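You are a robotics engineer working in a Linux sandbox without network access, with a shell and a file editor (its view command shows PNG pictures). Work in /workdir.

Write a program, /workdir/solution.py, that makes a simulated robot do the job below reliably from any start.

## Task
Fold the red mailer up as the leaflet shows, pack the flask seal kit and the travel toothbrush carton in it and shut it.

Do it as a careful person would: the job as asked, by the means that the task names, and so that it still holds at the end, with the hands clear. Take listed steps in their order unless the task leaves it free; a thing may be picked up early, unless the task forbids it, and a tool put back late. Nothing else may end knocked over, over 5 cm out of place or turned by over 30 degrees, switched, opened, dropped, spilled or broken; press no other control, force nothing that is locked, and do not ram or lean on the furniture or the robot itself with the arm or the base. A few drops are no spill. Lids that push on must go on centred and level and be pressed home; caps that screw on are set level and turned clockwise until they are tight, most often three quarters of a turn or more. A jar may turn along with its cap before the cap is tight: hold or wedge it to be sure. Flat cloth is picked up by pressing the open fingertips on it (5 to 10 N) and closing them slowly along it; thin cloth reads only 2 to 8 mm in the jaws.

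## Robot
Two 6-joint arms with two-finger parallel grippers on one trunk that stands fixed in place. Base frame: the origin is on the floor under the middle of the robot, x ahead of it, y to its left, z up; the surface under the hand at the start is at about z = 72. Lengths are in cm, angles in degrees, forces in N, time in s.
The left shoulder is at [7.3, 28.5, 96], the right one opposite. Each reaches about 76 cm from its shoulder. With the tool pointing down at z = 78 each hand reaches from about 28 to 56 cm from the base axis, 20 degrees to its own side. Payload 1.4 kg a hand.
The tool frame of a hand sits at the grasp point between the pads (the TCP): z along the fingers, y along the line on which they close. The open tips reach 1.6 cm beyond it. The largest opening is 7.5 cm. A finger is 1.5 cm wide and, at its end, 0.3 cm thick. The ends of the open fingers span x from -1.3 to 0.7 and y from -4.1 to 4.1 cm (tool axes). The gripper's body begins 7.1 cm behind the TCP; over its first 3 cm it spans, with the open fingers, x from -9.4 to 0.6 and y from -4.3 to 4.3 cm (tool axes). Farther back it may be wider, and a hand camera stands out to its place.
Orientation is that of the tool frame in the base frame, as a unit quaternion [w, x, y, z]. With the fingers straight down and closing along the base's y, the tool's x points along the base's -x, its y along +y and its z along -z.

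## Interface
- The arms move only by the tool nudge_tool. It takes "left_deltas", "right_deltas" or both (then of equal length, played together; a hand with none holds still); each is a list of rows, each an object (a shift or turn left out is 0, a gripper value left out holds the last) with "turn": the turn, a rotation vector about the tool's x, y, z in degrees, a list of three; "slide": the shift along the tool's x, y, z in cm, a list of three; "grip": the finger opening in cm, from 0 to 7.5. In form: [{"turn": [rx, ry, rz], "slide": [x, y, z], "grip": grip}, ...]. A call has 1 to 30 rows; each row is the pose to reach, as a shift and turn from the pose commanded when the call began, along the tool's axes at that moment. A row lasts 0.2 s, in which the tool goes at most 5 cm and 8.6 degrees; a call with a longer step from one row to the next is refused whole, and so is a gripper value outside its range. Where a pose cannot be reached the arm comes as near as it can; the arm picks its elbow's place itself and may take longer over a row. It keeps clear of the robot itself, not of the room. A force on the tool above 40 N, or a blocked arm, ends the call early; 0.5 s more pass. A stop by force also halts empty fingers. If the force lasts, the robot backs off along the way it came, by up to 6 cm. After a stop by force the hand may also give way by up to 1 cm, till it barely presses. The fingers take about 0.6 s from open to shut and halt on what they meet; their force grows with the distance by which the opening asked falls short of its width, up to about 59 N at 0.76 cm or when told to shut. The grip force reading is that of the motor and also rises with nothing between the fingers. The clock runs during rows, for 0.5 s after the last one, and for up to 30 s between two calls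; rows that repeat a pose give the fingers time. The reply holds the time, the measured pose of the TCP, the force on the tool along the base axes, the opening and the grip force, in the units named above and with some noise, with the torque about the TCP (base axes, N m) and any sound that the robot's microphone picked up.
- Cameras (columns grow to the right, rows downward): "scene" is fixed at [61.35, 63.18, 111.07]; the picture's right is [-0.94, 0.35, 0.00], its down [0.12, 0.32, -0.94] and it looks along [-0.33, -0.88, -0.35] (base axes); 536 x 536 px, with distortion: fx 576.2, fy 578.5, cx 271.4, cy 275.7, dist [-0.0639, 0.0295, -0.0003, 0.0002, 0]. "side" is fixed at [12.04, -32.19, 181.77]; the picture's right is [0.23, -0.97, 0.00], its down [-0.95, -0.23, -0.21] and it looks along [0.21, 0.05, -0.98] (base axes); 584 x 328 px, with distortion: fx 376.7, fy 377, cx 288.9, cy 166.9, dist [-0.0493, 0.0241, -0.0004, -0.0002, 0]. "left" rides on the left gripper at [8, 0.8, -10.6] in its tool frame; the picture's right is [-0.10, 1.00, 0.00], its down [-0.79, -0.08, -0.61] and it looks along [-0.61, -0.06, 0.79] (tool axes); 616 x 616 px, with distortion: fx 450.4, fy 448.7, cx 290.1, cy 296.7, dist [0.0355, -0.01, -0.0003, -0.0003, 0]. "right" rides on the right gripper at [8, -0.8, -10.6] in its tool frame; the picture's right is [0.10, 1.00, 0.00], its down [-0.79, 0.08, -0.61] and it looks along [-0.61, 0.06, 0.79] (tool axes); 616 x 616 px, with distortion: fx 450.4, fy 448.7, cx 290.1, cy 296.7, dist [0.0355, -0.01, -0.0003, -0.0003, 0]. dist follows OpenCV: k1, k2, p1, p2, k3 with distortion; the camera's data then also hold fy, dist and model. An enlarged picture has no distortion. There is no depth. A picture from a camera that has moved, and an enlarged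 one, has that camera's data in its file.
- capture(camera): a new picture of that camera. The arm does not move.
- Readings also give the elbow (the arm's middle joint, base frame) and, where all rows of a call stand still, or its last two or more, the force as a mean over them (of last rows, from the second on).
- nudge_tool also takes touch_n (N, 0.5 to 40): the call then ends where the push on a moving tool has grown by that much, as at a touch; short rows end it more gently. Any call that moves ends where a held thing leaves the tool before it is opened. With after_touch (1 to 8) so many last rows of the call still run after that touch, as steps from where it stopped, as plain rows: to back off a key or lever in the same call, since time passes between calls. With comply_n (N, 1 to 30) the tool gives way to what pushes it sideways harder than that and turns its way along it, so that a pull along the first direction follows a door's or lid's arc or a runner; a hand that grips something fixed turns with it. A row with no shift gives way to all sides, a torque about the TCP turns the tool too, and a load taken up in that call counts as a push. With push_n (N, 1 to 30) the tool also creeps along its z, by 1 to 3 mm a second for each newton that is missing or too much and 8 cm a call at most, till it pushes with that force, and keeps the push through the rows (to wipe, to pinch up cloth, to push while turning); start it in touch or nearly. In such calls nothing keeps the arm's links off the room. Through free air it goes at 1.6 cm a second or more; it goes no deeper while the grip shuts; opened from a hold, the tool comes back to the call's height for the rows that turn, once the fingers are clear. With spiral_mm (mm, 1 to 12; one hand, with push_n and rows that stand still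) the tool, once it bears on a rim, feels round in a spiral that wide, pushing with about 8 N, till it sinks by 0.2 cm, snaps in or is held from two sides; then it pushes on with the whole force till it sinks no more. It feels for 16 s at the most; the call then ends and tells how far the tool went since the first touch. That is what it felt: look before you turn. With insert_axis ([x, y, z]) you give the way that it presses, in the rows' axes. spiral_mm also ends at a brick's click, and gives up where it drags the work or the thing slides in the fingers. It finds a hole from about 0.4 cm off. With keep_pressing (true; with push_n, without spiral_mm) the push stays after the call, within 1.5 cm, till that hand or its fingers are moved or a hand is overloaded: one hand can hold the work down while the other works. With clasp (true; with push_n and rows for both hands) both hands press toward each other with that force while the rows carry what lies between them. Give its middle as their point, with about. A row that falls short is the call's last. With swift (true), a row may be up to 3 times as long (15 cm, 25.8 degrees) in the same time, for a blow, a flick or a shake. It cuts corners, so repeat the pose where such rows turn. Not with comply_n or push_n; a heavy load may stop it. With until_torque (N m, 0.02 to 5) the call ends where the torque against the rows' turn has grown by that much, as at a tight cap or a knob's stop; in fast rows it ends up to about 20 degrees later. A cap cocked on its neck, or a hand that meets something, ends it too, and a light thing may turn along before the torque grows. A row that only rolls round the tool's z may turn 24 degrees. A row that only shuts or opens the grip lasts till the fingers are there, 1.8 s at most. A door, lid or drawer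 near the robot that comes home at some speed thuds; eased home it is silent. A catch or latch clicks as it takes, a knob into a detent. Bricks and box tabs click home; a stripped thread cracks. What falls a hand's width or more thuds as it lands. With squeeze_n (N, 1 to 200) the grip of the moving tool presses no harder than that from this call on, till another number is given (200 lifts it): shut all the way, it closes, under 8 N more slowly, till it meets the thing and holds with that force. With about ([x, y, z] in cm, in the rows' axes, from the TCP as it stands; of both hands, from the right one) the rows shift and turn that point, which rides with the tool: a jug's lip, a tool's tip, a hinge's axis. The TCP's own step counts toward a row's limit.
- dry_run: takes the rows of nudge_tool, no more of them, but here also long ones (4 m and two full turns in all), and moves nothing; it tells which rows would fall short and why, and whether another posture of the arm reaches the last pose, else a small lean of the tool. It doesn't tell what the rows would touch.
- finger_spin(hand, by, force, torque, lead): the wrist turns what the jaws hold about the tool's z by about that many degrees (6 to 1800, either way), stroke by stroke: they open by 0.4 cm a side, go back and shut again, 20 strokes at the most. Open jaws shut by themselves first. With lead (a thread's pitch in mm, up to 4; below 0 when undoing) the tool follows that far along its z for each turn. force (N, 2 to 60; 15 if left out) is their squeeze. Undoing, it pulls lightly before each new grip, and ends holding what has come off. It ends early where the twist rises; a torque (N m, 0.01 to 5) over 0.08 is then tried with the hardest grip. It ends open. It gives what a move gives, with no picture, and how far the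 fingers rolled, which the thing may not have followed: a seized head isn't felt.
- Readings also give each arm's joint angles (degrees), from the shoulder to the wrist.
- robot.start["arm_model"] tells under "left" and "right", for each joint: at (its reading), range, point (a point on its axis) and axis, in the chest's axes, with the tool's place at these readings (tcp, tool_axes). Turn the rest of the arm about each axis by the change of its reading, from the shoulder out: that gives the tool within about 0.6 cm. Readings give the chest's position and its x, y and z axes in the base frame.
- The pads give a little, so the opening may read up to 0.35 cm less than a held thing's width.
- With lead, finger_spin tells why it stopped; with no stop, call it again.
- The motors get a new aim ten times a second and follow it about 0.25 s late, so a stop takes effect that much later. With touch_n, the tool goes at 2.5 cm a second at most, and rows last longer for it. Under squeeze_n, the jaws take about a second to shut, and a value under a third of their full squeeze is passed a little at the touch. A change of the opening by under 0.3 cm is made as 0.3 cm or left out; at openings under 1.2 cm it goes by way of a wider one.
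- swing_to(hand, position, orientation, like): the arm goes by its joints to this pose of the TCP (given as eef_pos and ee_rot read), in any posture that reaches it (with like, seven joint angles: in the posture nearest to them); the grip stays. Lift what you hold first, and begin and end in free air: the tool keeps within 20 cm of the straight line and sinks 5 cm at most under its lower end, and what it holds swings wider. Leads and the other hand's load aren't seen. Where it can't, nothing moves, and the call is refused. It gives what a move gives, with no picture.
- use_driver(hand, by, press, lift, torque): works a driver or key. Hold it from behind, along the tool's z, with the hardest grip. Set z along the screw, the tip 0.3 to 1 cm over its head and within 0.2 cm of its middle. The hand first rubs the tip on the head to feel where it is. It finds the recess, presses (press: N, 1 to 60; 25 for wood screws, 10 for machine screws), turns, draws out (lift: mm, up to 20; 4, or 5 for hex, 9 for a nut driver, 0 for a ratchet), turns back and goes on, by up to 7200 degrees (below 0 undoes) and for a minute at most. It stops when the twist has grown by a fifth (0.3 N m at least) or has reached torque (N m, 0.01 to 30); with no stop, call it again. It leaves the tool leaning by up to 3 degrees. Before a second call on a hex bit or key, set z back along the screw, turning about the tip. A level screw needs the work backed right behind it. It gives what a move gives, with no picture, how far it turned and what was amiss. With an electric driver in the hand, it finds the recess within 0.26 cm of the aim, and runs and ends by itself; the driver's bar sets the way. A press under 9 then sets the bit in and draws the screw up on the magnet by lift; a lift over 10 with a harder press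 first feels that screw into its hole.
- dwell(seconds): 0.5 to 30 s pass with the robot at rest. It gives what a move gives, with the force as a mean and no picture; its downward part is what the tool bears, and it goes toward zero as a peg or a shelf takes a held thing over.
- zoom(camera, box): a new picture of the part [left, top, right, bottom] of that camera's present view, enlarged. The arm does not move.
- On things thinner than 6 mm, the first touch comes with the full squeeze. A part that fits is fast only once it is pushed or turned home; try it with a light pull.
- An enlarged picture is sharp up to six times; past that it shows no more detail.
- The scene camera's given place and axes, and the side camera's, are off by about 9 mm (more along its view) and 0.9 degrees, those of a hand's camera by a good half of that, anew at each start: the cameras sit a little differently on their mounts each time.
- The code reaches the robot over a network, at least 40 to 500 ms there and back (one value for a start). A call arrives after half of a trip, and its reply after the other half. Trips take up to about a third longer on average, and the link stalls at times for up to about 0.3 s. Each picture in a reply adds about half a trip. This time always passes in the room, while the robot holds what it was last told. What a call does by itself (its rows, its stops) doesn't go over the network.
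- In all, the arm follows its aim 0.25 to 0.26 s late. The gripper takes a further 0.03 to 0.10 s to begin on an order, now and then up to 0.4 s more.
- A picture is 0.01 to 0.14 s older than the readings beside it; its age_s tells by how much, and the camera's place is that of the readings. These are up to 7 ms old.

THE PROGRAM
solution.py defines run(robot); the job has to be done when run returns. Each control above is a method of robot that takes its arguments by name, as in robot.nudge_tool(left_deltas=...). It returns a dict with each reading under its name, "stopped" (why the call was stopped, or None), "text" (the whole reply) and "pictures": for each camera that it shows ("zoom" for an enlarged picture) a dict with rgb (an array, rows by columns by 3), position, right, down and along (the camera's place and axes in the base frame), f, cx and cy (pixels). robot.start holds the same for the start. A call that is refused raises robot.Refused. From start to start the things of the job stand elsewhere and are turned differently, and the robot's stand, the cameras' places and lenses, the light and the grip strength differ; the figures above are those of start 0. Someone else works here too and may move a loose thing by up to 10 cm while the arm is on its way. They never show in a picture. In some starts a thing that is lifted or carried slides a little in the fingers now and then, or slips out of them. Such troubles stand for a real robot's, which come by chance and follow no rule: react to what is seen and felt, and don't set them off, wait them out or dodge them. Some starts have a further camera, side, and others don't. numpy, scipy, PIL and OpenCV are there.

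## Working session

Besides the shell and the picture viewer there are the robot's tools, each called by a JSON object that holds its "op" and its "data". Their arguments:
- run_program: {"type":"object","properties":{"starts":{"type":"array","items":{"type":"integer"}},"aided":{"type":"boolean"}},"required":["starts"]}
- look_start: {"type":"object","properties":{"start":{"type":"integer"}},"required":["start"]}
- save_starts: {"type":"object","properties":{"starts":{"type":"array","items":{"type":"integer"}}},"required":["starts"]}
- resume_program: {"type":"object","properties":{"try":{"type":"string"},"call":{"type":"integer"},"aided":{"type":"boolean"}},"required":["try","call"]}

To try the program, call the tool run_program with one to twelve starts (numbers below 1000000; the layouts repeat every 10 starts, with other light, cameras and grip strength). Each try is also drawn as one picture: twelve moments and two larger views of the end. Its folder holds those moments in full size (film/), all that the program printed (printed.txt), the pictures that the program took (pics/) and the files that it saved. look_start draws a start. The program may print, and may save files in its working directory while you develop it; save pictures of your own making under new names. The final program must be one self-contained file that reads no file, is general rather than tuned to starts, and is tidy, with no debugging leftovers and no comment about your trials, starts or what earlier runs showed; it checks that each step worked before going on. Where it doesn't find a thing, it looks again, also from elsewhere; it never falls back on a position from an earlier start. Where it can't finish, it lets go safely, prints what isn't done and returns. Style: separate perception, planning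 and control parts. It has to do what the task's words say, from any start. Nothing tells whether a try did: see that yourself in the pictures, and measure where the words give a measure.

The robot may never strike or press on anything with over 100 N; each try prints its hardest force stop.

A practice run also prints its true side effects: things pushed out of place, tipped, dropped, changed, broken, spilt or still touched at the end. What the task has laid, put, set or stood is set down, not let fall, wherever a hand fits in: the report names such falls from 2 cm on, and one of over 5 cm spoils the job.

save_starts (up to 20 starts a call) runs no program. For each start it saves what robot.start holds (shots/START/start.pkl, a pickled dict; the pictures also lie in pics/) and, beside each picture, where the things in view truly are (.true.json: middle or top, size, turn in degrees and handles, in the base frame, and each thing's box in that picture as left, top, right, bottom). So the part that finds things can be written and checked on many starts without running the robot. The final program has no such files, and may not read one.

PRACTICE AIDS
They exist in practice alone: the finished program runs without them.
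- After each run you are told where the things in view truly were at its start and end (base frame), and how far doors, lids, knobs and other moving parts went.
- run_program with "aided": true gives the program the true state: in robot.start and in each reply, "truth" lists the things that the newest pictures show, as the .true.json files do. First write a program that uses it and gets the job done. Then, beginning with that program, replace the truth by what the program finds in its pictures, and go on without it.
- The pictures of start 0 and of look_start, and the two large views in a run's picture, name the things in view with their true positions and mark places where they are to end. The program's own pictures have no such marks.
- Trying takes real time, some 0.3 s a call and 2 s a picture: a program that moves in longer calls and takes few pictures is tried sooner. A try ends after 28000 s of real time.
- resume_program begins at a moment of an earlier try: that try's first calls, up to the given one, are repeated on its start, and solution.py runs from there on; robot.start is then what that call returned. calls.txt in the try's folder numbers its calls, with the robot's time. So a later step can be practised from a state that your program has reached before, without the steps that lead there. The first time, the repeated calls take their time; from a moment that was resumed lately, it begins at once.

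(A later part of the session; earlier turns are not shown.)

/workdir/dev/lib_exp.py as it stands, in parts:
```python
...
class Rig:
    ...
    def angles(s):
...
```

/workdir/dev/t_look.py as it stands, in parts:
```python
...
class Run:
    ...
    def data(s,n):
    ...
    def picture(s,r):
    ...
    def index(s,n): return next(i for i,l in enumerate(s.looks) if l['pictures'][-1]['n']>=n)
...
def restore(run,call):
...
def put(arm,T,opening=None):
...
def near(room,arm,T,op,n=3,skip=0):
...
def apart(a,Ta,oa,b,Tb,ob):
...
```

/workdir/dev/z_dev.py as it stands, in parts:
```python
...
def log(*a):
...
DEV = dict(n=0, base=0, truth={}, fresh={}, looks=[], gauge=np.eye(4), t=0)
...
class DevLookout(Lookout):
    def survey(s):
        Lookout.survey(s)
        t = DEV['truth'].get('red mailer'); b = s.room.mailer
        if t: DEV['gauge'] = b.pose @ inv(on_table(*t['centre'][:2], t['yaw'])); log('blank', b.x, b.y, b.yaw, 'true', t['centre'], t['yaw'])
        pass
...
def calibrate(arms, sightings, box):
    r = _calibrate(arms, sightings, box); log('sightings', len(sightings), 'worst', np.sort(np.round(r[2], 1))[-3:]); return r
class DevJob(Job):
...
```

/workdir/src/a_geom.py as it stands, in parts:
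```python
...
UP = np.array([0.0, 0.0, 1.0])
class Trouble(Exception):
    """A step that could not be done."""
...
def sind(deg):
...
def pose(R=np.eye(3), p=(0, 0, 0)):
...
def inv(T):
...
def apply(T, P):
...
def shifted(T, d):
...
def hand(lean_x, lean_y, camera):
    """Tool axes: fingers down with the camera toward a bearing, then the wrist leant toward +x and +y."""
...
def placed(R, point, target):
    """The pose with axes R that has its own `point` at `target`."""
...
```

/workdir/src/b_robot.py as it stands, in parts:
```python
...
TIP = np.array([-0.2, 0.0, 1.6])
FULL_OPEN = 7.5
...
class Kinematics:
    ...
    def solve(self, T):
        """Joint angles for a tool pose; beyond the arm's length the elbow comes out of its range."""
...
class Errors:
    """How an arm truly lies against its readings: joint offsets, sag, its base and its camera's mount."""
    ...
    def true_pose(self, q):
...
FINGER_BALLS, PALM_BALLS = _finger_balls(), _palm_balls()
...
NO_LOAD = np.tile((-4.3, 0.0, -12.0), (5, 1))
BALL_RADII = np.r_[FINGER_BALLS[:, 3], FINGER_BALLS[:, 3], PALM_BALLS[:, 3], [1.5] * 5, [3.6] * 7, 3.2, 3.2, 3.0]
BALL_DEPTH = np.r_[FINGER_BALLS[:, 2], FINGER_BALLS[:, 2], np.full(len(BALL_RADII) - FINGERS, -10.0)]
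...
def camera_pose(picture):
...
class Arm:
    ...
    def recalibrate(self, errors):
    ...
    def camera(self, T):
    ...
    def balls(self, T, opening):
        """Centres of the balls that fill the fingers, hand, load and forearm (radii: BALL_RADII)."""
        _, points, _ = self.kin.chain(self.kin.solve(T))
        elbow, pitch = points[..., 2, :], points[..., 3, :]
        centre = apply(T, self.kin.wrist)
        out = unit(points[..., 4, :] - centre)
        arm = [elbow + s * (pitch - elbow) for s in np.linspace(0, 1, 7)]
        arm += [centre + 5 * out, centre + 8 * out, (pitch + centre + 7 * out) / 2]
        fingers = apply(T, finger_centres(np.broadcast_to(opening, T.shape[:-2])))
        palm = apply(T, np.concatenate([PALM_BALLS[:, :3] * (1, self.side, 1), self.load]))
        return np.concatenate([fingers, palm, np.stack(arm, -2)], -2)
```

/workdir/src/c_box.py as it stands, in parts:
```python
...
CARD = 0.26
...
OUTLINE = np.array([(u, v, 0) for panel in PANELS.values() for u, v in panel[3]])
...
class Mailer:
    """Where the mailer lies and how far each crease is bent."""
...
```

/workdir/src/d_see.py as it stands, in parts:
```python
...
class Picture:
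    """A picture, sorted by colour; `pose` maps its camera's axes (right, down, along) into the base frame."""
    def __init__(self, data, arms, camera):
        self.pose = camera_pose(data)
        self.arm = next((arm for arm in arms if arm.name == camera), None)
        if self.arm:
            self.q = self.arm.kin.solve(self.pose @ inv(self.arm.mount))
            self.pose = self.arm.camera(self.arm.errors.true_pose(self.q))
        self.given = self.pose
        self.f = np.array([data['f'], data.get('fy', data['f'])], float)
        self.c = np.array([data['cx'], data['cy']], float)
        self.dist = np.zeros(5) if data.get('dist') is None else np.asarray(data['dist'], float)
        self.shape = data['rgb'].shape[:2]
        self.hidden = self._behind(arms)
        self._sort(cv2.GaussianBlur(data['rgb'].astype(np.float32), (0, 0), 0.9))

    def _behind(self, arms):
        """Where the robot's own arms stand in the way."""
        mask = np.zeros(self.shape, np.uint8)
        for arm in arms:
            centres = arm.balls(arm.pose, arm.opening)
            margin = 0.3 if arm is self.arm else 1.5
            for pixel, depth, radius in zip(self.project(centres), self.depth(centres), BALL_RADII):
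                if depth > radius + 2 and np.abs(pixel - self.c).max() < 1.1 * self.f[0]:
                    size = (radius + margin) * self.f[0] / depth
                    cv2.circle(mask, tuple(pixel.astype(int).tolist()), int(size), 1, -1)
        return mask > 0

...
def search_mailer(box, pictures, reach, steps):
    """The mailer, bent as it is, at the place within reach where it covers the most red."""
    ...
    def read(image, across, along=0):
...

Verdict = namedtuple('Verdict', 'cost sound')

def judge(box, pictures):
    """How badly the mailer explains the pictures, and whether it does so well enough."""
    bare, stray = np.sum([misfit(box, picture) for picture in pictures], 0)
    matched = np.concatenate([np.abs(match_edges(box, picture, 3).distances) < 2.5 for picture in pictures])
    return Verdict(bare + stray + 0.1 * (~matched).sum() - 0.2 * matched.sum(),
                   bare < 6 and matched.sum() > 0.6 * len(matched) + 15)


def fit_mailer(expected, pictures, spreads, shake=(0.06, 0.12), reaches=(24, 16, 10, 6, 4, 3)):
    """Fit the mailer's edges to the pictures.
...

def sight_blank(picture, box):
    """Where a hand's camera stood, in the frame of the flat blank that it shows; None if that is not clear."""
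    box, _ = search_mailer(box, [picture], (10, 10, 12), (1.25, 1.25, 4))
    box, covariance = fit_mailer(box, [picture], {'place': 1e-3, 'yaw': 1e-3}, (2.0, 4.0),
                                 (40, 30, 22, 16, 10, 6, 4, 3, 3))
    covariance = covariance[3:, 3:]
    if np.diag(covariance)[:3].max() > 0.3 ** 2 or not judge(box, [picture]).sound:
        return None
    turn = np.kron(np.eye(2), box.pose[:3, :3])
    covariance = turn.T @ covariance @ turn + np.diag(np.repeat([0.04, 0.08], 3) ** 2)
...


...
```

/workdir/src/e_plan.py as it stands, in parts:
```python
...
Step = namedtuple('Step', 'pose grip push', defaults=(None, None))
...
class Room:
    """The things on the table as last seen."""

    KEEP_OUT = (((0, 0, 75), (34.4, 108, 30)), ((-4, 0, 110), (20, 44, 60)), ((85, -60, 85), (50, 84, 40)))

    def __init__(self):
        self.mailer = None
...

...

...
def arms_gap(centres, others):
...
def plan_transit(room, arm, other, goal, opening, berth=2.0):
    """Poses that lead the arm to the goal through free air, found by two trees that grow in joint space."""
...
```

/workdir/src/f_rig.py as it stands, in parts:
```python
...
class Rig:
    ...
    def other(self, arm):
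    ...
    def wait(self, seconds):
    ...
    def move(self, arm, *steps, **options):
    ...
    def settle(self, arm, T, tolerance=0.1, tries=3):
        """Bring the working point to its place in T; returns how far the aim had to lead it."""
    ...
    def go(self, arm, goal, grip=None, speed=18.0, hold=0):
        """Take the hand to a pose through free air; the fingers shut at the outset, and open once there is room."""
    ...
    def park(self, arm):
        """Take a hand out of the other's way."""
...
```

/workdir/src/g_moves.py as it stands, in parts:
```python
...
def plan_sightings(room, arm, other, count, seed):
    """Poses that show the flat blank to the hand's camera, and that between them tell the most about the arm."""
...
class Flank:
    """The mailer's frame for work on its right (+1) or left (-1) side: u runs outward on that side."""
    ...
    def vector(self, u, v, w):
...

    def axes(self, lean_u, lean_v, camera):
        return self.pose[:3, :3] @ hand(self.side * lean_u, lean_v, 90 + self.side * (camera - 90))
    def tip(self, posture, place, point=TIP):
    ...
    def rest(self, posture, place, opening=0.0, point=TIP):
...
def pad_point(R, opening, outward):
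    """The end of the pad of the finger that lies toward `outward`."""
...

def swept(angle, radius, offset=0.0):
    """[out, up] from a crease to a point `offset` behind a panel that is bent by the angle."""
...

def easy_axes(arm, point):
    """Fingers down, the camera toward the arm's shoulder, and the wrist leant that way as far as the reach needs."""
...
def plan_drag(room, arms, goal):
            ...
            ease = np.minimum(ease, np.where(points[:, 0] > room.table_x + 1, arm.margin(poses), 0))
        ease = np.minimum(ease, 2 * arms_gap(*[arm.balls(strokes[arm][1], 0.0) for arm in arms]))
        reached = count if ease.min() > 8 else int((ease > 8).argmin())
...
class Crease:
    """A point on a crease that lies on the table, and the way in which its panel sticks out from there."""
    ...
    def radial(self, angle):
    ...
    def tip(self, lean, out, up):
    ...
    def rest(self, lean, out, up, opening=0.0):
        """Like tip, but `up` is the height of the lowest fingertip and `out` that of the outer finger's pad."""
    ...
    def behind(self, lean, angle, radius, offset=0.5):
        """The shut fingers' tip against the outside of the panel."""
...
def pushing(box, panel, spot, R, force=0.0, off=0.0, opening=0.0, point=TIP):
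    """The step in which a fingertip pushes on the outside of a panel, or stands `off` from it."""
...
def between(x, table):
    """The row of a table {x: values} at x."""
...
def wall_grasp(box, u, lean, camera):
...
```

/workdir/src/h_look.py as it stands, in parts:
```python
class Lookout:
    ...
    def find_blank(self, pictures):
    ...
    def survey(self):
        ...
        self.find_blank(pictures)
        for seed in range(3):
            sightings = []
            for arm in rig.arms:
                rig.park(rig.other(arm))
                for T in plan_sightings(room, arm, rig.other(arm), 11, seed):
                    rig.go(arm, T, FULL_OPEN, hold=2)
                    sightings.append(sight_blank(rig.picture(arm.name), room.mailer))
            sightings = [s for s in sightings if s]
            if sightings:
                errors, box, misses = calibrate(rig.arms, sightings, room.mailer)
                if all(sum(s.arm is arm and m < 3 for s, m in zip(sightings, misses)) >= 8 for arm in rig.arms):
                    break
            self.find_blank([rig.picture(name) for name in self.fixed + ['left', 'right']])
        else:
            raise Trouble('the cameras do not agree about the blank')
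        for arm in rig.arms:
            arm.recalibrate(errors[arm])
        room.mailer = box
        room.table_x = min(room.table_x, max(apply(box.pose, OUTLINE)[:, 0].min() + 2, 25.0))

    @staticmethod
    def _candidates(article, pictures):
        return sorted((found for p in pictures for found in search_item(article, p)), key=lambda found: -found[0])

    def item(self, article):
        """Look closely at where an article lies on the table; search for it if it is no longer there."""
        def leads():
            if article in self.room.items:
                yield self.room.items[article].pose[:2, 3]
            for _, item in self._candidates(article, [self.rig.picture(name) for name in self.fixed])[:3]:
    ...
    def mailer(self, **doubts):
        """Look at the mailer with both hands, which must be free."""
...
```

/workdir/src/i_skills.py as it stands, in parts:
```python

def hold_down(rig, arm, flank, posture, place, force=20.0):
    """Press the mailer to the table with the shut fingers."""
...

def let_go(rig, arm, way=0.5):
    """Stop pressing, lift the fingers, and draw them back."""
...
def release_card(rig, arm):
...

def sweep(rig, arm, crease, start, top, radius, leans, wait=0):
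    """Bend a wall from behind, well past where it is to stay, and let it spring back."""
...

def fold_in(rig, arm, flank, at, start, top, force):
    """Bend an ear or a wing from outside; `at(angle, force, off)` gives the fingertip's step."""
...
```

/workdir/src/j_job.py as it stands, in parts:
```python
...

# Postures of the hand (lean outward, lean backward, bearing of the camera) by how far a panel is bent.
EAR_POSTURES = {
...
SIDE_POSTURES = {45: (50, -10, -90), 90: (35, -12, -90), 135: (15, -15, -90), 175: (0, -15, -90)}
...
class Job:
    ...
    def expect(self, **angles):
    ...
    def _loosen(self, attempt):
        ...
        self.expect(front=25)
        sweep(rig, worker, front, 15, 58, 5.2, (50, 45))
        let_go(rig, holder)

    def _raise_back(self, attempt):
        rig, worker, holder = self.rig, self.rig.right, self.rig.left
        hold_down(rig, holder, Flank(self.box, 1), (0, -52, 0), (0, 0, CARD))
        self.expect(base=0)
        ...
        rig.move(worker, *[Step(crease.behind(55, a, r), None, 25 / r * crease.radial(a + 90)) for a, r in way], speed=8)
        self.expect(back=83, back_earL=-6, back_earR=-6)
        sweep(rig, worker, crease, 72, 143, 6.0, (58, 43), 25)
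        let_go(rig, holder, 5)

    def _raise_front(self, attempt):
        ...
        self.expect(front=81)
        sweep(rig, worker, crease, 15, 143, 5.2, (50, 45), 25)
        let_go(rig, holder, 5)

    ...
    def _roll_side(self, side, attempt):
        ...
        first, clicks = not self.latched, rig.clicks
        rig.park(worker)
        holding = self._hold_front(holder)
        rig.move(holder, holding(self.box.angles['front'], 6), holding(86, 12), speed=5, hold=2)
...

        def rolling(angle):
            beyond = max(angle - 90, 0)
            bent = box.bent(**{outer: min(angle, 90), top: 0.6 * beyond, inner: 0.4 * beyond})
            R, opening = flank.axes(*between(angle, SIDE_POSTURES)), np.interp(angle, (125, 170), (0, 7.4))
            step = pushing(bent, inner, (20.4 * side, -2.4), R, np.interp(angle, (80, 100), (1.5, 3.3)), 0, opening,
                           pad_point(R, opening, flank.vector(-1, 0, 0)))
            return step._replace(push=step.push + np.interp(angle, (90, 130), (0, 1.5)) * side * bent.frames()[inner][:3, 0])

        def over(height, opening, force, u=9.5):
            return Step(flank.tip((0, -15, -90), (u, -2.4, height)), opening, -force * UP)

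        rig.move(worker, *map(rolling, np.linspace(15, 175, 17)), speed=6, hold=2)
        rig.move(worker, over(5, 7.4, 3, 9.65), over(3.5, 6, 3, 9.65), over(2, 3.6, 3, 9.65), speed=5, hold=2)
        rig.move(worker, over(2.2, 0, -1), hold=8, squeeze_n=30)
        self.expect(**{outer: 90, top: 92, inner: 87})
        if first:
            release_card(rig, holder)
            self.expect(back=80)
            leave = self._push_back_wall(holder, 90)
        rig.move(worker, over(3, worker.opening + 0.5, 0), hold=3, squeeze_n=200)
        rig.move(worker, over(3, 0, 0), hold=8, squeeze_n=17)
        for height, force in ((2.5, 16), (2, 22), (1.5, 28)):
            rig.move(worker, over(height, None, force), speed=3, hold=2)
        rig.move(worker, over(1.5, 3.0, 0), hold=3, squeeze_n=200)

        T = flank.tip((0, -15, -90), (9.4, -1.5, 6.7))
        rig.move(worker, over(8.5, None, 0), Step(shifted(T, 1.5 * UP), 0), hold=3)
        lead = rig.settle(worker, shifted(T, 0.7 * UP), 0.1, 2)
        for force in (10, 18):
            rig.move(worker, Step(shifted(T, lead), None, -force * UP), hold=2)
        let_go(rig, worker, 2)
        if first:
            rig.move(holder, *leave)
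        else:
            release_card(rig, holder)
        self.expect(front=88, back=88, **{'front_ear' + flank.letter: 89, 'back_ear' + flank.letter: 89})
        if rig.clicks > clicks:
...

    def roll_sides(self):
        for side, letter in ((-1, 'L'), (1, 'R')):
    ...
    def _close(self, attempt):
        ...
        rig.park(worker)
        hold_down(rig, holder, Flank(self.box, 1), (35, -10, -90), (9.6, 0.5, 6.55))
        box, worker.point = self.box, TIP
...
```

View /tmp/a.png

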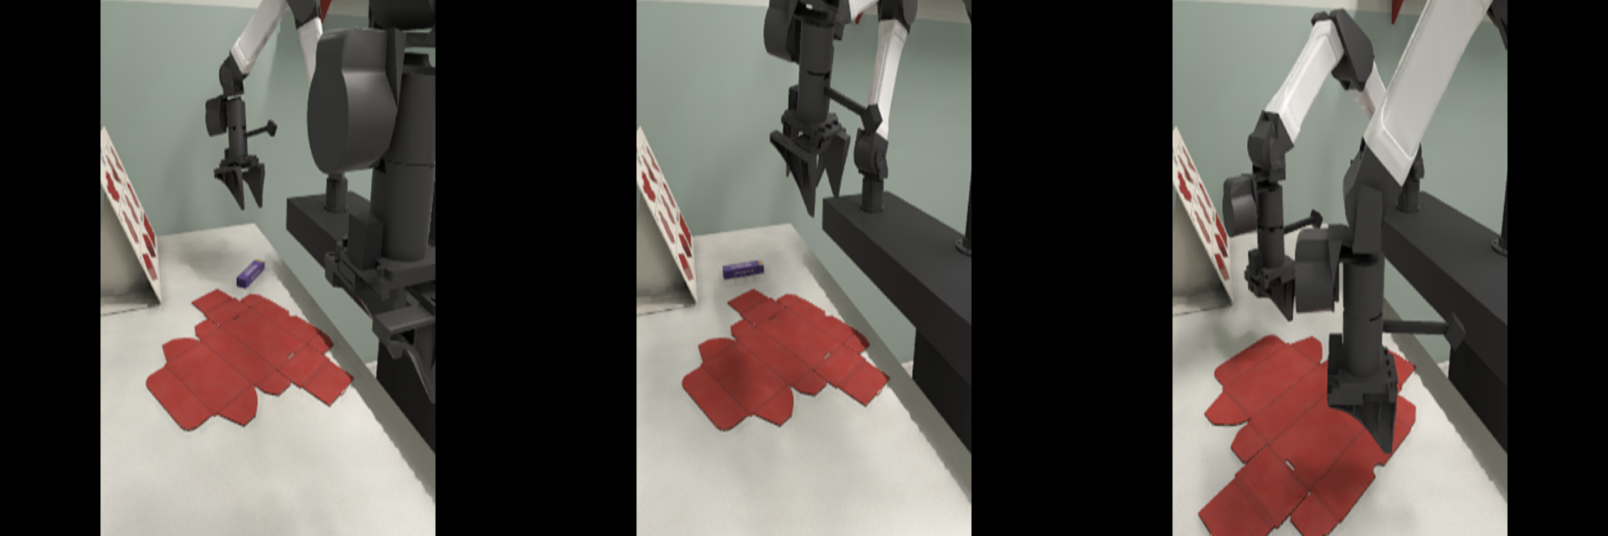

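```bash
cd /workdir; cat > dev/ed.py <<'EOF'
import sys
class Ed:
    def __init__(s,name): s.p=[f for f in __import__('glob').glob('/workdir/src/*.py')+['/workdir/dev/z_dev.py'] if f.split('/')[-1].startswith(name)][0]; s.t=open(s.p).read()
    def __enter__(s): return s
    def __exit__(s,e,*a):
        if e is None: open(s.p,'w').write(s.t)
    def r(s,a,b,n=1):
        assert s.t.count(a)==n,(s.p,s.t.count(a),a); s.t=s.t.replace(a,b)
    def cut(s,a,b,new):
        i=s.t.index(a); j=len(s.t) if b is None else s.t.index(b,i); s.t=s.t[:i]+new+s.t[j:]
EOF
python3 - <<'EOF'
exec(open('dev/ed.py').read())
with Ed('b') as e:
    e.r("""BALL_RADII = np.r_[FINGER_BALLS[:, 3], FINGER_BALLS[:, 3], PALM_BALLS[:, 3], [1.5] * 5, [3.6] * 7, 3.2, 3.2, 3.0]""",
        """ARM_RADII = [4.2, 4.5, 5.5, 5.2, 4.6, 4.2, 4.0, 3.8, 3.8, 3.2, 3.2, 3.0]
BALL_RADII = np.r_[FINGER_BALLS[:, 3], FINGER_BALLS[:, 3], PALM_BALLS[:, 3], [1.5] * len(NO_LOAD), ARM_RADII]""")
    e.r("""hand, load and forearm (radii""","""hand, load and arm (radii""")
    e.r("""        elbow, pitch = points[..., 2, :], points[..., 3, :]
""","""        shoulder, elbow, pitch = (points[..., joint, :] for joint in (1, 2, 3))
""")
    e.r("""        arm = [elbow + s * (pitch - elbow) for s in np.linspace(0, 1, 7)]
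""","""        arm = [shoulder + s * (elbow - shoulder) for s in (0.6, 0.8)]
        arm += [elbow + s * (pitch - elbow) for s in np.linspace(0, 1, 7)]
""")
with Ed('g') as e:
    e.r("2 * arms_gap(*[arm.balls(strokes","1.5 * arms_gap(*[arm.balls(strokes")
    e.cut("def swept(","def easy_axes(","")
with Ed('d') as e:
    e.r("""        self.pose = camera_pose(data)
        self.arm = next((arm for arm in arms if arm.name == camera), None)
        if self.arm:
            self.q = self.arm.kin.solve(self.pose @ inv(self.arm.mount))
            self.pose = self.arm.camera(self.arm.errors.true_pose(self.q))
        self.given = self.pose
""","""        self.pose = self.given = camera_pose(data)
        self.arm = next((arm for arm in arms if arm.name == camera), None)
        if self.arm:
            self.q = self.arm.kin.solve(self.pose @ inv(self.arm.mount))
            self.locate()
""")
    e.r("""    def _behind(self, arms):""","""    def locate(self):
        \"\"\"Place a hand's camera by what is known of its arm.\"\"\"
        self.pose = self.given = self.arm.camera(self.arm.errors.true_pose(self.q))

    def _behind(self, arms):""")
    e.cut("def sight_blank(","    turn = np.kron",'''def sight_blank(picture, box, rough):
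    """Where a hand's camera stood, in the frame of the flat blank that it shows; None if that is not clear."""
    picture.locate()
    if rough:
        box, _ = search_mailer(box, [picture], (10, 10, 12), (1.25, 1.25, 4))
    box, covariance = fit_mailer(box, [picture], {'place': 1e-3, 'yaw': 1e-3}, (2.0, 4.0),
                                 (40, 30) * rough + (22, 16, 10, 6, 4, 3, 3))
    covariance = covariance[3:, 3:]
    if np.diag(covariance)[:3].max() > 0.4 ** 2 or judge(box, [picture]).share < 0.85:
        return None
''')
    e.r("'Verdict', 'cost sound')","'Verdict', 'cost share sound')")
    e.r("""    return Verdict(bare + stray + 0.1 * (~matched).sum() - 0.2 * matched.sum(),
                   bare < 6 and matched.sum() > 0.6 * len(matched) + 15)""","""    share = matched.sum() / (len(matched) + 10)
    return Verdict(bare + stray + 0.1 * (~matched).sum() - 0.2 * matched.sum(), share, bare < 6 and share > 0.7)""")
    e.r("whether it does so well enough.","the share of its edges that show, and if that will do.")
    e.r("pictures, and the share","pictures, the share") if "pictures, and the share" in e.t else None
with Ed('h') as e:
    e.cut("        for seed in range(3):","    @staticmethod",'''        for seed in range(3):
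            pictures = []
            for arm in rig.arms:
                rig.park(rig.other(arm))
                for T in plan_sightings(room, arm, rig.other(arm), 11, seed):
                    rig.go(arm, T, FULL_OPEN, hold=2)
                    pictures.append(rig.picture(arm.name))
            if self._calibrate(pictures):
                room.table_x = min(room.table_x, max(apply(room.mailer.pose, OUTLINE)[:, 0].min() + 2, 25.0))
                return
            for arm in rig.arms:
                arm.recalibrate(Errors(arm.kin))
                rig.park(arm)
            self.find_blank([rig.picture(name) for name in self.fixed + ['left', 'right']])
        raise Trouble('the cameras do not agree about the blank')

    def _calibrate(self, pictures):
        """Fit the arms' errors to the pictures, each round starting from the last; tells whether they agree."""
        arms = self.rig.arms
        for rough in (True, False, False):
            sightings = list(filter(None, (sight_blank(picture, self.room.mailer, rough) for picture in pictures)))
            if len(sightings) < 4:
                return False
            errors, self.room.mailer, misses = calibrate(arms, sightings, self.room.mailer)
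            for arm in arms:
                arm.recalibrate(errors[arm])
        return all(sum(s.arm is arm and miss < 3 for s, miss in zip(sightings, misses)) >= 9 for arm in arms)

''')
with Ed('i') as e:
    e.cut("def hold_down(","def let_go(",'''def hold_down(rig, arm, flank, posture, place, rise=0.0):
    """Press the mailer to the table with the shut fingers, at a place that may have risen off it."""
    T = flank.rest(posture, place)
    arm.point = TIP
    rig.park(rig.other(arm))
    rig.go(arm, shifted(T, (rise + 2.5) * UP), 0.0)
    lead = rig.settle(arm, shifted(T, (rise + 0.6) * UP), 0.15, 2)
    if rise:
        rig.move(arm, Step(shifted(T, lead + rise * UP), None, -5 * UP), hold=1)
    rig.move(arm, Step(shifted(T, lead), None, -20 * UP), hold=1)


''')
    e.cut("def sweep(","def fold_in(",'''def sweep(rig, arm, crease, radius, leans, start, end, force=4.5):
    """Lead a wall from behind, from one angle to another."""
    rig.move(arm, *[Step(crease.behind(np.interp(a, (45, 110, 140, 160), leans), a, radius), None,
                         force * crease.radial(a + 90)) for a in np.linspace(start, end, int(abs(end - start) / 11) + 2)],
             speed=6 if force else 8, hold=2 if force else 0)


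def spring_back(rig, arm, crease, radius, leans, top):
    """Let a wall that was bent well past its place come back, and leave it."""
    sweep(rig, arm, crease, radius, leans, top - 10, 0.5 * top, 0)
    rig.move(arm, shifted(arm.aim, 3 * crease.out + UP))


''')
with Ed('j') as e:
    e.r("""        sweep(rig, worker, front, 15, 58, 5.2, (50, 45))
""","""        sweep(rig, worker, front, 5.2, FRONT_LEANS, 15, 58)
        spring_back(rig, worker, front, 5.2, FRONT_LEANS, 58)
""")
    e.r("""(0, -52, 0), (0, 0, CARD))""","""(0, -52, 0), (0, 0, CARD), 5.15 * sind(self.box.angles['base']))""")
    e.r("""        self.expect(back=83, back_earL=-6, back_earR=-6)
        sweep(rig, worker, crease, 72, 143, 6.0, (58, 43), 25)
        let_go(rig, holder, 5)
""","""        sweep(rig, worker, crease, 6.0, BACK_LEANS, 72, 136)
        self.expect(back=132)
        let_go(rig, holder, 0)
        rig.move(holder, shifted(holder.aim, -20 * crease.out + 6 * UP))
        sweep(rig, worker, crease, 6.0, BACK_LEANS, 136, 162)
        rig.wait(25)
        self.expect(back=90)
        spring_back(rig, worker, crease, 6.0, BACK_LEANS, 162)
""")
    e.r("""        sweep(rig, worker, crease, 15, 143, 5.2, (50, 45), 25)
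""","""        sweep(rig, worker, crease, 5.2, FRONT_LEANS, 15, 143)
        rig.wait(25)
        spring_back(rig, worker, crease, 5.2, FRONT_LEANS, 143)
""")
    e.r("""# Postures of the hand""","""# How far the hand leans outward behind a wall that is bent by 45, 110, 140 and 160 degrees.
FRONT_LEANS, BACK_LEANS = (50, 45, 45, 45), (58, 43, 43, 30)

# Postures of the hand""")
    e.r("""        rig.park(worker)
        hold_down(rig, holder, Flank(self.box, 1), (35, -10""","""        hold_down(rig, holder, Flank(self.box, 1), (35, -10""")
    e.cut("        def rolling(angle):","    def roll_sides(",'''        def rolling(angle):
            beyond = max(angle - 90, 0)
            bent = box.bent(**{outer: min(angle, 90), top: 0.65 * beyond, inner: 0.35 * beyond})
            R, opening = flank.axes(*between(angle, SIDE_POSTURES)), np.interp(angle, (140, 178), (0, 2.5))
            return pushing(bent, inner, (20.2 * side, -2.4), R, np.interp(angle, (80, 100), (1.5, 3.3)), 0, opening,
                           pad_point(R, opening, flank.vector(-1, 0, 0)))

        def over(u, height, opening, force, lean=0):
            return Step(flank.tip((lean, -15, -90), (u, -2.4, height)), opening, -force * UP)

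        rig.move(worker, *map(rolling, np.linspace(15, 178, 17)), speed=6, hold=2)
        reached, aimed = (flank.outward(apply(T, TIP)) - worker.opening / 2 for T in (worker.pose, worker.aim))
        span = float(np.clip(9.0 - reached, 2.0, 5.5))
        rig.move(worker, over(aimed + span / 2, 7.3, span, 3), hold=2, speed=4)
        rig.move(worker, over(aimed + span / 2, 6.6, None, 20), hold=8, speed=4)
        rig.move(worker, over(aimed + span / 2, 6.8, None, 3, -10), over(aimed + 3.7, 6.8, 7.4, 3, -10), hold=1, speed=5)
        rig.move(worker, over(9.65, 5, 7.4, 3), over(9.65, 3.5, 6, 3), over(9.65, 2, 3.6, 3), speed=5, hold=2)
        rig.move(worker, over(9.5, 2.2, 0, -1), hold=8, squeeze_n=30)
        self.expect(**{outer: 90, top: 92, inner: 87})
        rig.move(worker, over(9.5, 1.8, None, 12), hold=2, speed=3)
        rig.move(worker, over(9.5, 1.8, 3.0, 0), hold=3, squeeze_n=200)

        T = flank.tip((0, -15, -90), (9.4, -1.5, 6.7))
        rig.move(worker, over(9.5, 8.5, None, 0), Step(shifted(T, 1.5 * UP), 0), hold=3)
        lead = rig.settle(worker, shifted(T, 0.7 * UP), 0.1, 2)
        for force in (12, 20, 28):
            rig.move(worker, Step(shifted(T, lead), None, -force * UP), hold=2)
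            if force > 12 and rig.clicks > clicks:
                break
        let_go(rig, worker, 2)
        release_card(rig, holder)
        self.expect(front=88, back=88, **{'front_ear' + flank.letter: 89, 'back_ear' + flank.letter: 89})
        if rig.clicks > clicks:
            self.latched.add(side)

''')
with Ed('g') as e:
    e.r("""    def axes(self, lean_u, lean_v, camera):""","""    def outward(self, point):
        return (point - self.pose[:3, 3]) @ self.vector(1, 0, 0)

    def axes(self, lean_u, lean_v, camera):""")
with Ed('z') as e:
    e.r("log('sightings', len(sightings), 'worst', np.sort(np.round(r[2], 1))[-3:])","DEV.setdefault('cal', []).append((len(sightings), round(float(r[2].max()), 1)))")
    e.r("log('blank', b.x,","log('blank', DEV['cal'], b.x,")
EOF
cat > /tmp/s9.py <<'EOF'
exec(open('/workdir/dev/t_look.py').read())
r=Run(sys.argv[1]); box=Mailer(*map(float,sys.argv[2:5])); P=[]
for n in sorted(r.files)[:22]:
    d=r.data(n); cam=os.path.basename(r.files[n])[:-4].split('_')[1]
    arm=r.arms[cam=='right']; arm.pose=camera_pose(d)@inv(arm.mount); arm.opening=7.5
    P.append(Picture(d,[arm],cam))
for rough in (True,False,False):
    t0=time.time(); S=list(filter(None,(sight_blank(p,box,rough) for p in P))); e,box,m=calibrate(r.arms,S,box)
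    for a in r.arms: a.recalibrate(e[a])
    print(len(S),m.round(1),time.time()-t0)
for a in r.arms: print(a.errors.values)
EOF
python3 /tmp/s9.py 63.9 48.8 11.6 -146; grep -n "def judge" -A2 src/d_see.py; dev/mk "RESUME=('063_start4',142,2); VERBOSE=('_roll_side','_raise_back'); SPY='side'; LAST=5"
```

```text
17 [1.1 0.6 1.2 0.5 2.1 0.7 1.1 1.1 0.9 1.  1.1 0.4 1.  0.6 0.6 1.1 1.6] 4.284751892089844
22 [1.1 0.6 1.2 0.5 2.1 0.7 1.1 1.2 1.  1.  1.1 1.  1.4 1.6 0.4 0.7 1.2 1.  1.1 1.7 1.  1.8] 2.8719396591186523
22 [1.1 0.6 1.2 0.5 2.1 0.7 1.1 1.2 1.  1.  1.1 0.9 1.4 1.6 0.4 0.7 1.2 1.  1.1 1.7 1.  1.8] 2.935511350631714
[ 0.05 -0.29  0.25  0.61  0.41 -0.9  -0.16 -0.27  0.03 -0.4  -0.38 -0.12  0.    0.04  0.09  0.47  0.47  0.03  0.2  -0.65 -0.03 -0.83  0.16 -0.13]
[-0.3   0.92 -0.61  4.85 -2.02  0.1   0.47 -0.43  0.6  -0.62  0.07 -0.17 -0.    0.02  0.08  0.34  0.58  0.    0.14 -0.85 -0.19  0.83 -0.16 -0.24]
246:def judge(box, pictures):
247-    """How badly the mailer explains the pictures, the share of its edges that show, and if that will do."""
248-    bare, stray = np.sum([misfit(box, picture) for picture in pictures], 0)
```

```bash
cd /workdir; cat > /tmp/t.py <<'EOF'
exec(open('/workdir/dev/t_look.py').read())
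r,room,L,R=restore('63.4',142); box=room.mailer.bent(base=0); f=Flank(box,1); c=Crease(f,(0,5.15),(0,1),0)
H=f.rest((0,-52,0),(0,0,CARD))
for a in (110,125,136,150,162):
    room.mailer=box.bent(back=a-4); T=c.behind(np.interp(a,(45,110,140,160),(58,43,43,30)),a,6.0)
    print(a,near(room,R,T,0,skip=1),'|',near(room,L,H,0,skip=1),'|',apart(L,H,0,R,T,0))
room.mailer=box.bent(back=132)
for s in np.linspace(0,1,5): print(near(room,L,shifted(H,2*UP+s*(-20*c.out+6*UP)),0))
room.mailer=box.bent(back=160); print(near(room,L,shifted(H,2*UP+(-20*c.out+6*UP)),0))
EOF
python3 /tmp/t.py
```

```text
110 m43 lid:0.7(f1) back:0.8(f1) wingL:4.2(f7) | m27 front:0.4(palm) base:0.5(f1) table:0.8(f1) | 5.9(f3-f0)
125 m43 lid:0.9(f1) back:0.9(f1) wingL:5.2(f7) | m27 front:0.4(palm) base:0.5(f1) table:0.8(f1) | 4.3(f4-f0)
136 m44 lid:0.9(f1) back:0.9(f1) base:4.9(f1) | m27 front:0.4(palm) base:0.5(f1) table:0.8(f1) | 3.2(f3-f0)
150 m50 back:1.0(f1) lid:1.0(f1) base:3.9(f1) | m27 flap:-1.8(palm) lid:-1.1(palm) wingL:-0.3(palm) | 1.8(f3-f0)
162 m45 back:0.9(f1) lid:1.0(f1) base:2.9(f1) | m27 lid:-1.4(palm) flap:-1.2(palm) wingL:-0.6(palm) | 0.6(f2-f0)
m27 lid:-0.5(palm) flap:-0.4(palm) wingL:-0.2(palm)
m27 flap:2.2(palm) front:2.7(f5) front_earL:3.3(f7)
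m27 front:2.6(f0) front_earL:5.3(f5) table:5.3(f0)
m21 front:5.9(f0) table:6.8(f0) front_earL:7.7(f2)
m8 table:8.3(f0) Article(name='flask seal kit', hue='green', size=(7.5, 5.2, 1.8)):9.1(palm) front_earR:10.2(f0)
m8 flap:4.4(f0) wingL:7.7(f1) wingR:7.9(f1)
```

```bash
cd /workdir; python3 - <<'EOF'
exec(open('dev/ed.py').read())
with Ed('j') as e:
    e.r("""        let_go(rig, holder, 0)
        rig.move(holder, shifted(holder.aim, -20 * crease.out + 6 * UP))
""","""        rig.move(holder, Step(holder.aim, None, (0, 0, 0)),
                 *[shifted(holder.aim, up * UP - away * crease.out) for away, up in ((0.5, 1), (6, 5), (19, 6))])
""")
EOF
dev/mk "RESUME=('063_start4',142,2); VERBOSE=('_roll_side','_raise_back'); SPY='side'; LAST=5"
```

```text
(no output)
```

{"op": "resume_program", "data": {"try": "063_start4", "call": 142, "aided": true}}

```text
start 4: the program ran to its end; ended at 861 s after 171 calls; force stops 0; side effects: none; picture: runs/065_start4/film.png
truly, at the start (base frame, cm): red mailer middle [45.6, 6.1, 72.1], turned -102.0 degrees; flask seal kit middle [56.2, 40.2, 72.9], turned -168.0 degrees; red mailer inside top [46.0, 6.0, 72.3], turned -102.0 degrees; travel toothbrush carton middle [52.6, -21.5, 72.9], turned -156.0 degrees; red mailer right inner wall middle [41.3, -13.3, 72.1], turned to -0.0 degrees (shut 90.0, open 0.0); red mailer right wall top middle [42.0, -10.0, 72.1], turned to -0.0 degrees (shut 90.0, open 0.0); red mailer left inner wall middle [49.9, 25.5, 72.1], turned to -0.0 degrees (shut 90.0, open 0.0)
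truly, at the end (base frame, cm): red mailer middle [41.0, 0.6, 72.1], turned -90.0 degrees; flask seal kit middle [41.3, 42.1, 72.9], turned -179.0 degrees; red mailer inside top [41.4, 0.6, 72.3], turned -90.0 degrees; travel toothbrush carton middle [41.8, -41.4, 72.9], turned 180.0 degrees; red mailer left lid wing middle [51.5, 11.7, 82.0], turned to 0.0 degrees (shut 90.0, open 0.0); red mailer left back ear middle [45.6, 10.4, 75.9], turned to 82.3 degrees (shut 90.0, open 0.0); red mailer left front ear middle [36.7, 10.1, 75.8], turned to 90.4 degrees (shut 90.0, open 0.0); red mailer left wall top middle [41.0, 17.1, 72.2], turned to -0.0 degrees (shut 90.0, open 0.0); red mailer left inner wall middle [40.9, 20.5, 72.2], turned to -0.0 degrees (shut 90.0, open 0.0); red mailer right lid wing middle [51.6, -10.3, 82.0], turned to 0.1 degrees (shut 90.0, open 0.0); red mailer left outer wall middle [41.0, 13.6, 72.2], turned to 0.1 degrees (shut 90.0, open 0.0); red mailer tuck flap middle [55.3, 0.7, 88.9], turned to 1.1 degrees (shut 90.0, open 0.0); red mailer right front ear middle [36.7, -9.2, 75.8], turned to 82.8 degrees (shut 90.0, open 0.0); red mailer right back ear middle [45.7, -9.2, 75.9], turned to 80.8 degrees (shut 90.0, open 0.0); red mailer lid middle [51.6, 0.7, 82.1], turned to 0.1 degrees (shut 90.0, open 0.0); red mailer front wall middle [34.6, 0.6, 75.0], turned to 66.6 degrees (shut 90.0, open 0.0)
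truly, parts that move: red mailer right inner wall turns from 90 (shut) to 0 (open) degrees: -0 at the start, -0 to -0 on the way, -0 at the end; red mailer right wall top turns from 90 (shut) to 0 (open) degrees: -0 at the start, -0 to -0 on the way, -0 at the end; red mailer left inner wall turns from 90 (shut) to 0 (open) degrees: -0 at the start, -0 to -0 on the way, -0 at the end; red mailer right outer wall turns from 90 (shut) to 0 (open) degrees: -0 at the start, -0 to 1.7 on the way, 0 at the end; red mailer right front ear turns from 90 (shut) to 0 (open) degrees: -0 at the start, -4.9 to 140.1 on the way, 82.8 at the end; red mailer right back ear turns from 90 (shut) to 0 (open) degrees: 0 at the start, -5.3 to 136.8 on the way, 80.8 at the end; red mailer right lid wing turns from 90 (shut) to 0 (open) degrees: 0 at the start, 0 to 0.1 on the way, 0.1 at the end; red mailer left front ear turns from 90 (shut) to 0 (open) degrees: -0 at the start, -4.9 to 152.4 on the way, 90.4 at the end
```

```bash
cd /workdir; dev/lg 65
```

```text
--- 065_start4
== _raise_back [] 0 call 142 t 0
      148 l at [-0.1, -0.1, 1.8] aim [0.0, -0.0, 1.9] F [2, -1, 1] o 0.0
      149 l at [0.1, 0.0, 1.8] aim [0.1, 0.0, 2.0] F [-2, 1, -1] o 0.0
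      150 l at [0.1, -0.0, 1.9] aim [-0.0, 0.0, 2.1] F [0, 0, -1] o 0.0
      151 l at [-0.0, -0.4, 0.5] aim [-0.0, 0.0, 1.5] F [2, 0, 4] o 0.0
          true (-0.1 0.2 -0)  back=10 front=23
      153 l at [0.1, -0.4, 0.3] aim [-0.0, 0.0, 0.6] F [4, -2, 22] o 0.0
          true (-0.1 0.2 -0)  
#156 _raise_back box 43.2 8.7 179 err(0.0 -0.1 0)  back=10/10
      158 r at [0.0, 28.2, 0.6] aim [-0.0, 28.2, 0.7] F [-1, -1, 1] o 0.0
      159 r at [0.1, 24.2, 0.9] aim [0.0, 24.2, 0.9] F [-1, 1, -1] o 0.0
          true (-0.0 0.1 -0)  
      161 r at [-0.1, 7.2, 6.5] aim [-0.0, 7.6, 6.0] F [8, 4, 3] o 0.0
          true (-0.0 0.1 -0)  back=73 lid=2
      163 r at [0.1, 0.9, 4.7] aim [-0.0, 1.2, 4.7] F [2, 4, 4] o 0.0
          true (-0.0 0.1 -0)  back=134
      165 l at [0.1, -19.1, 6.6] aim [0.0, -19.1, 6.6] F [8, 3, 1] o 0.0
          true (-0.0 -0.2 -0)  lid=0
      167 r at [0.0, -0.9, 3.4] aim [-0.0, -0.4, 2.5] F [4, 6, 7] o 0.0
          true (-0.1 -2.4 -1)  back=137 beL=-3 beR=-3
      170 r at [0.1, 6.8, 5.8] aim [0.0, 6.6, 6.0] F [1, 0, -1] o 0.0
          true (-0.1 -3.8 -3)  back=80 beL=-1 beR=-1
      172 r at [0.2, 9.7, 6.9] aim [0.0, 9.6, 7.0] F [-2, -1, -2] o 0.0
          true (-0.1 -3.8 -3)  
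#177  box 43.3 12.6 175 err(0.1 -0.0 0)  back=80/80 beR=-2/-1 beL=-1/-1
== _raise_front [] 0 call 177 t 432.1
#186 _raise_front box 43.5 12.6 175 err(-0.1 0.0 0)  
#200  box 43.3 12.5 175 err(0.1 0.0 1)  front=81/82 feR=-1/-1 feL=0/-1
== _turn [] 0 call 200 t 520.3
#214  box 41.3 2.4 -106 err(0.1 -0.0 1)  
== _turn [] 1 call 214 t 558.6
#230  box 41.2 0.1 -90 err(0.1 -0.0 1)  
== _fold_ear [1, 'back'] 0 call 230 t 601.9
#238 _fold_ear box 41.1 0.2 -90 err(0.1 -0.1 1)  
#250  box 41.2 0.1 -90 err(0.1 -0.1 1)  back=60/61 beR=81/81
== _fold_ear [1, 'front'] 0 call 250 t 661.9
#258 _fold_ear box 41.1 0.1 -90 err(0.0 -0.2 1)  
#270  box 41.3 -0.1 -90 err(0.0 -0.1 1)  front=66/66 feR=83/83
== _fold_ear [-1, 'back'] 0 call 270 t 723.2
#278 _fold_ear box 41.2 -0.2 -90 err(0.2 -0.2 1)  
#290  box 41.5 -0.0 -90 err(0.1 -0.0 1)  back=61/61 beL=83/82
== _fold_ear [-1, 'front'] 0 call 290 t 780.5
#297 _fold_ear box 41.3 -0.2 -90 err(0.2 -0.2 1)  
#308  box 41.6 0.1 -90 err(0.1 0.0 1)  front=67/67 feL=91/90
== _roll_side [-1] 0 call 308 t 839.3
TROUBLE no free way for the right arm grip_card:1514 go:1062 plan_transit:920 search:918
#313  box 41.6 0.0 -90 err(0.1 -0.0 1)  front=67/67 oL=0/0
FAILED rolling the side walls over no free way for the right arm run:2147 roll_sides:1922 until:2126 until:1639
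```

```bash
cd /workdir; cat > /tmp/t.py <<'EOF'
exec(open('/workdir/dev/t_look.py').read())
r,room,L,R=restore('65.4',308); r.start=Run('63.4').start
l=r.looks[r.index(308)]
for a,(name,v,P,o) in zip(r.arms,l['pictures'][-1]['arms']): put(a,P,o)
put(L,placed(hand(0,0,180),TIP,(32,34,90)))
box=room.mailer; T=box.pose@wall_grasp(box,4.6,35,0); G=shifted(T,-4.5*T[:3,2])
print(near(room,R,R.pose,7.5),R.q); 
for o in (3.8,7.5): print(near(room,R,G,o),R.kin.solve(G))
t0=time.time()
try: print(len(plan_transit(room,R,L,G,3.8)),time.time()-t0); print(len(plan_transit(room,R,L,G,7.5)))
except Trouble as e: print(e,time.time()-t0)
EOF
python3 /tmp/t.py
```

```text
m20 zone1:5.0(arm0) flap:13.0(f7) lid:13.5(f0) [ 29.2   25.67  75.94  68.35  76.84 -28.05]
m25 zone1:1.4(arm2) front:1.9(f0) front_earR:2.0(f0) [ 37.56  12.5  148.26 -19.57  75.13 -54.43]
m25 zone1:1.4(arm2) front_earR:2.6(f0) front:3.7(f0) [ 37.56  12.5  148.26 -19.57  75.13 -54.43]
no free way for the right arm 9.18912410736084
```

```bash
cd /workdir; python3 - <<'EOF'
exec(open('dev/ed.py').read())
with Ed('e') as e: e.r("(20, 44, 60)","(20, 30, 60)")
with Ed('i') as e:
    e.cut("def sweep(","def spring_back(",'''def sweep(rig, arm, crease, radius, leans, start, end, force=4.5, way=None):
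    """Lead a wall from behind, from one angle to another, pushing square to it or the given way."""
    angles = np.linspace(start, end, int(abs(end - start) / 11) + 2)
    rig.move(arm, *[Step(crease.behind(np.interp(a, (45, 110, 135, 160), leans), a, radius), None,
                         force * (crease.radial(a + 90) if way is None else way)) for a in angles],
             speed=6 if force else 8, hold=2 if force else 0)


''')
with Ed('j') as e:
    e.r("45, 110, 140 and 160","45, 110, 135 and 160"); e.r("(58, 43, 43, 30)","(58, 43, 25, 10)")
    e.r("""BACK_LEANS, 72, 136)
""","""BACK_LEANS, 72, 135)
        sweep(rig, worker, crease, 6.0, BACK_LEANS, 135, 137, 6.0, -UP)
""")
    e.r("BACK_LEANS, 136, 162)","BACK_LEANS, 137, 163, 6.0, -UP)")
    e.r("BACK_LEANS, 162)","BACK_LEANS, 163)")
EOF
python3 /tmp/t.py; cat > /tmp/t2.py <<'EOF'
exec(open('/workdir/dev/t_look.py').read())
r,room,L,R=restore('63.4',142); box=room.mailer.bent(base=0); f=Flank(box,1); c=Crease(f,(0,5.15),(0,1),0)
H=f.rest((0,-52,0),(0,0,CARD))
for a in (110,125,136,150,162):
    room.mailer=box.bent(back=a-4); T=c.behind(np.interp(a,(45,110,135,160),(58,43,25,10)),a,6.0)
    print(a,near(room,R,T,0,skip=1),'|',apart(L,H,0,R,T,0))
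EOF
python3 /tmp/t2.py; dev/mk "RESUME=('063_start4',142,2); VERBOSE=('_raise_back',); SPY='side'; ACTIONS=1"
```

```text
m20 zone1:9.4(arm0) flap:13.0(f7) lid:13.5(f0) [ 29.2   25.67  75.94  68.35  76.84 -28.05]
m25 front:1.9(f0) front_earR:2.0(f0) table:5.8(f0) [ 37.56  12.5  148.26 -19.57  75.13 -54.43]
m25 front_earR:2.6(f0) front:3.7(f0) table:5.1(f0) [ 37.56  12.5  148.26 -19.57  75.13 -54.43]
30 0.1630995273590088
30
110 m43 lid:0.7(f1) back:0.8(f1) wingL:4.2(f7) | 5.9(f3-f0)
125 m53 lid:0.7(f1) back:0.8(f1) wingL:4.5(f7) | 4.3(f4-f0)
136 m42 lid:0.8(f1) back:0.8(f1) wingL:4.7(f7) | 3.1(f3-f0)
150 m25 lid:0.8(f1) back:0.9(f1) base:4.2(f1) | 1.7(f3-f0)
162 m6 lid:0.9(f1) back:0.9(f1) base:3.2(f1) | 0.5(f2-f0)
```

{"op": "resume_program", "data": {"try": "063_start4", "call": 142, "aided": true}}

```text
start 4: the program ran to its end; ended at 434 s after 36 calls; force stops 0; side effects: none; picture: runs/066_start4/film.png
truly, at the start (base frame, cm): red mailer middle [45.6, 6.1, 72.1], turned -102.0 degrees; flask seal kit middle [56.2, 40.2, 72.9], turned -168.0 degrees; red mailer inside top [46.0, 6.0, 72.3], turned -102.0 degrees; travel toothbrush carton middle [52.6, -21.5, 72.9], turned -156.0 degrees; red mailer right inner wall middle [41.3, -13.3, 72.1], turned to -0.0 degrees (shut 90.0, open 0.0); red mailer right wall top middle [42.0, -10.0, 72.1], turned to -0.0 degrees (shut 90.0, open 0.0); red mailer left inner wall middle [49.9, 25.5, 72.1], turned to -0.0 degrees (shut 90.0, open 0.0)
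truly, at the end (base frame, cm): red mailer middle [42.9, 13.7, 72.2], turned 179.0 degrees; flask seal kit middle [41.3, 42.1, 72.9], turned -179.0 degrees; red mailer inside top [42.9, 13.3, 72.3], turned 179.0 degrees; travel toothbrush carton middle [41.8, -41.4, 72.9], turned 180.0 degrees; red mailer tuck flap middle [42.7, 5.7, 91.0], turned to 1.1 degrees (shut 90.0, open 0.0); red mailer right lid wing middle [31.7, 7.1, 83.3], turned to 0.1 degrees (shut 90.0, open 0.0); red mailer lid middle [42.7, 6.8, 83.3], turned to 0.0 degrees (shut 90.0, open 0.0); red mailer right front ear middle [31.3, 21.9, 73.2], turned to 0.0 degrees (shut 90.0, open 0.0); red mailer right back ear middle [31.0, 8.3, 75.1], turned to -1.1 degrees (shut 90.0, open 0.0); red mailer front wall middle [43.1, 21.7, 73.3], turned to 20.8 degrees (shut 90.0, open 0.0); red mailer back wall middle [42.7, 8.0, 75.3], turned to 81.2 degrees (shut 90.0, open 0.0); red mailer left lid wing middle [53.7, 6.5, 83.3], turned to 0.0 degrees (shut 90.0, open 0.0); red mailer right outer wall middle [29.9, 14.0, 72.1], turned to -0.0 degrees (shut 90.0, open 0.0); red mailer right wall top middle [26.4, 14.1, 72.1], turned to -0.0 degrees (shut 90.0, open 0.0); red mailer right inner wall middle [23.0, 14.2, 72.1], turned to -0.0 degrees (shut 90.0, open 0.0); red mailer left back ear middle [54.5, 7.7, 75.1], turned to -1.1 degrees (shut 90.0, open 0.0)
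truly, parts that move: red mailer right inner wall turns from 90 (shut) to 0 (open) degrees: -0 at the start, -0 to -0 on the way, -0 at the end; red mailer right wall top turns from 90 (shut) to 0 (open) degrees: -0 at the start, -0 to -0 on the way, -0 at the end; red mailer left inner wall turns from 90 (shut) to 0 (open) degrees: -0 at the start, -0 to -0 on the way, -0 at the end; red mailer lid turns from 90 (shut) to 0 (open) degrees: -0.1 at the start, -0.2 to 2.3 on the way, 0 at the end; red mailer tuck flap turns from 90 (shut) to 0 (open) degrees: 0 at the start, 0 to 1.3 on the way, 1.1 at the end; red mailer right front ear turns from 90 (shut) to 0 (open) degrees: 0 at the start, 0 to 0 on the way, 0 at the end; red mailer front wall turns from 90 (shut) to 0 (open) degrees: 23.6 at the start, 20.8 to 23.6 on the way, 20.8 at the end; red mailer right lid wing turns from 90 (shut) to 0 (open) degrees: 0.1 at the start, 0.1 to 0.1 on the way, 0.1 at the end
```

```bash
cd /workdir; dev/lg 66 | tail -18
```

```text
          true (0.1 -0.1 -0)  front=22
      159 r at [0.1, 7.2, 6.5] aim [0.0, 7.6, 6.0] F [2, 5, 2] o 0.0
          true (0.1 -0.1 -0)  back=72 lid=2
      161 r at [0.2, 0.6, 4.7] aim [0.0, 1.3, 4.7] F [4, 5, 3] o 0.0
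          true (0.1 -0.1 -0)  back=134
      163 r at [0.3, 1.7, 3.6] aim [-0.0, 1.1, 4.6] F [4, 4, 4] o 0.0
          true (0.1 -0.1 -0)  
      165 l at [-0.0, -19.4, 6.3] aim [0.1, -19.3, 6.4] F [8, 5, 2] o 0.0
          true (0.1 -0.1 -0)  
      167 r at [0.1, 0.9, 2.6] aim [0.0, -0.4, 2.4] F [7, 10, 9] o 0.0
          true (-0.0 -1.2 -0)  back=138 beL=-4 beR=-4 lid=0
      170 r at [0.1, 6.7, 5.9] aim [0.0, 6.5, 6.0] F [-3, -1, -1] o 0.0
          true (-0.3 -4.7 -0)  back=81 beL=-1 beR=-1
      172 r at [0.1, 9.7, 6.9] aim [0.0, 9.5, 7.0] F [4, 0, 1] o 0.0
          true (-0.3 -4.7 -0)  
#178  box 43.5 13.2 178 err(0.1 -0.0 -0)  back=81/81 beR=-3/-1 beL=-1/-1
== _raise_front [] 0 call 178 t 434.4
DONE call 178 t 434.4
```

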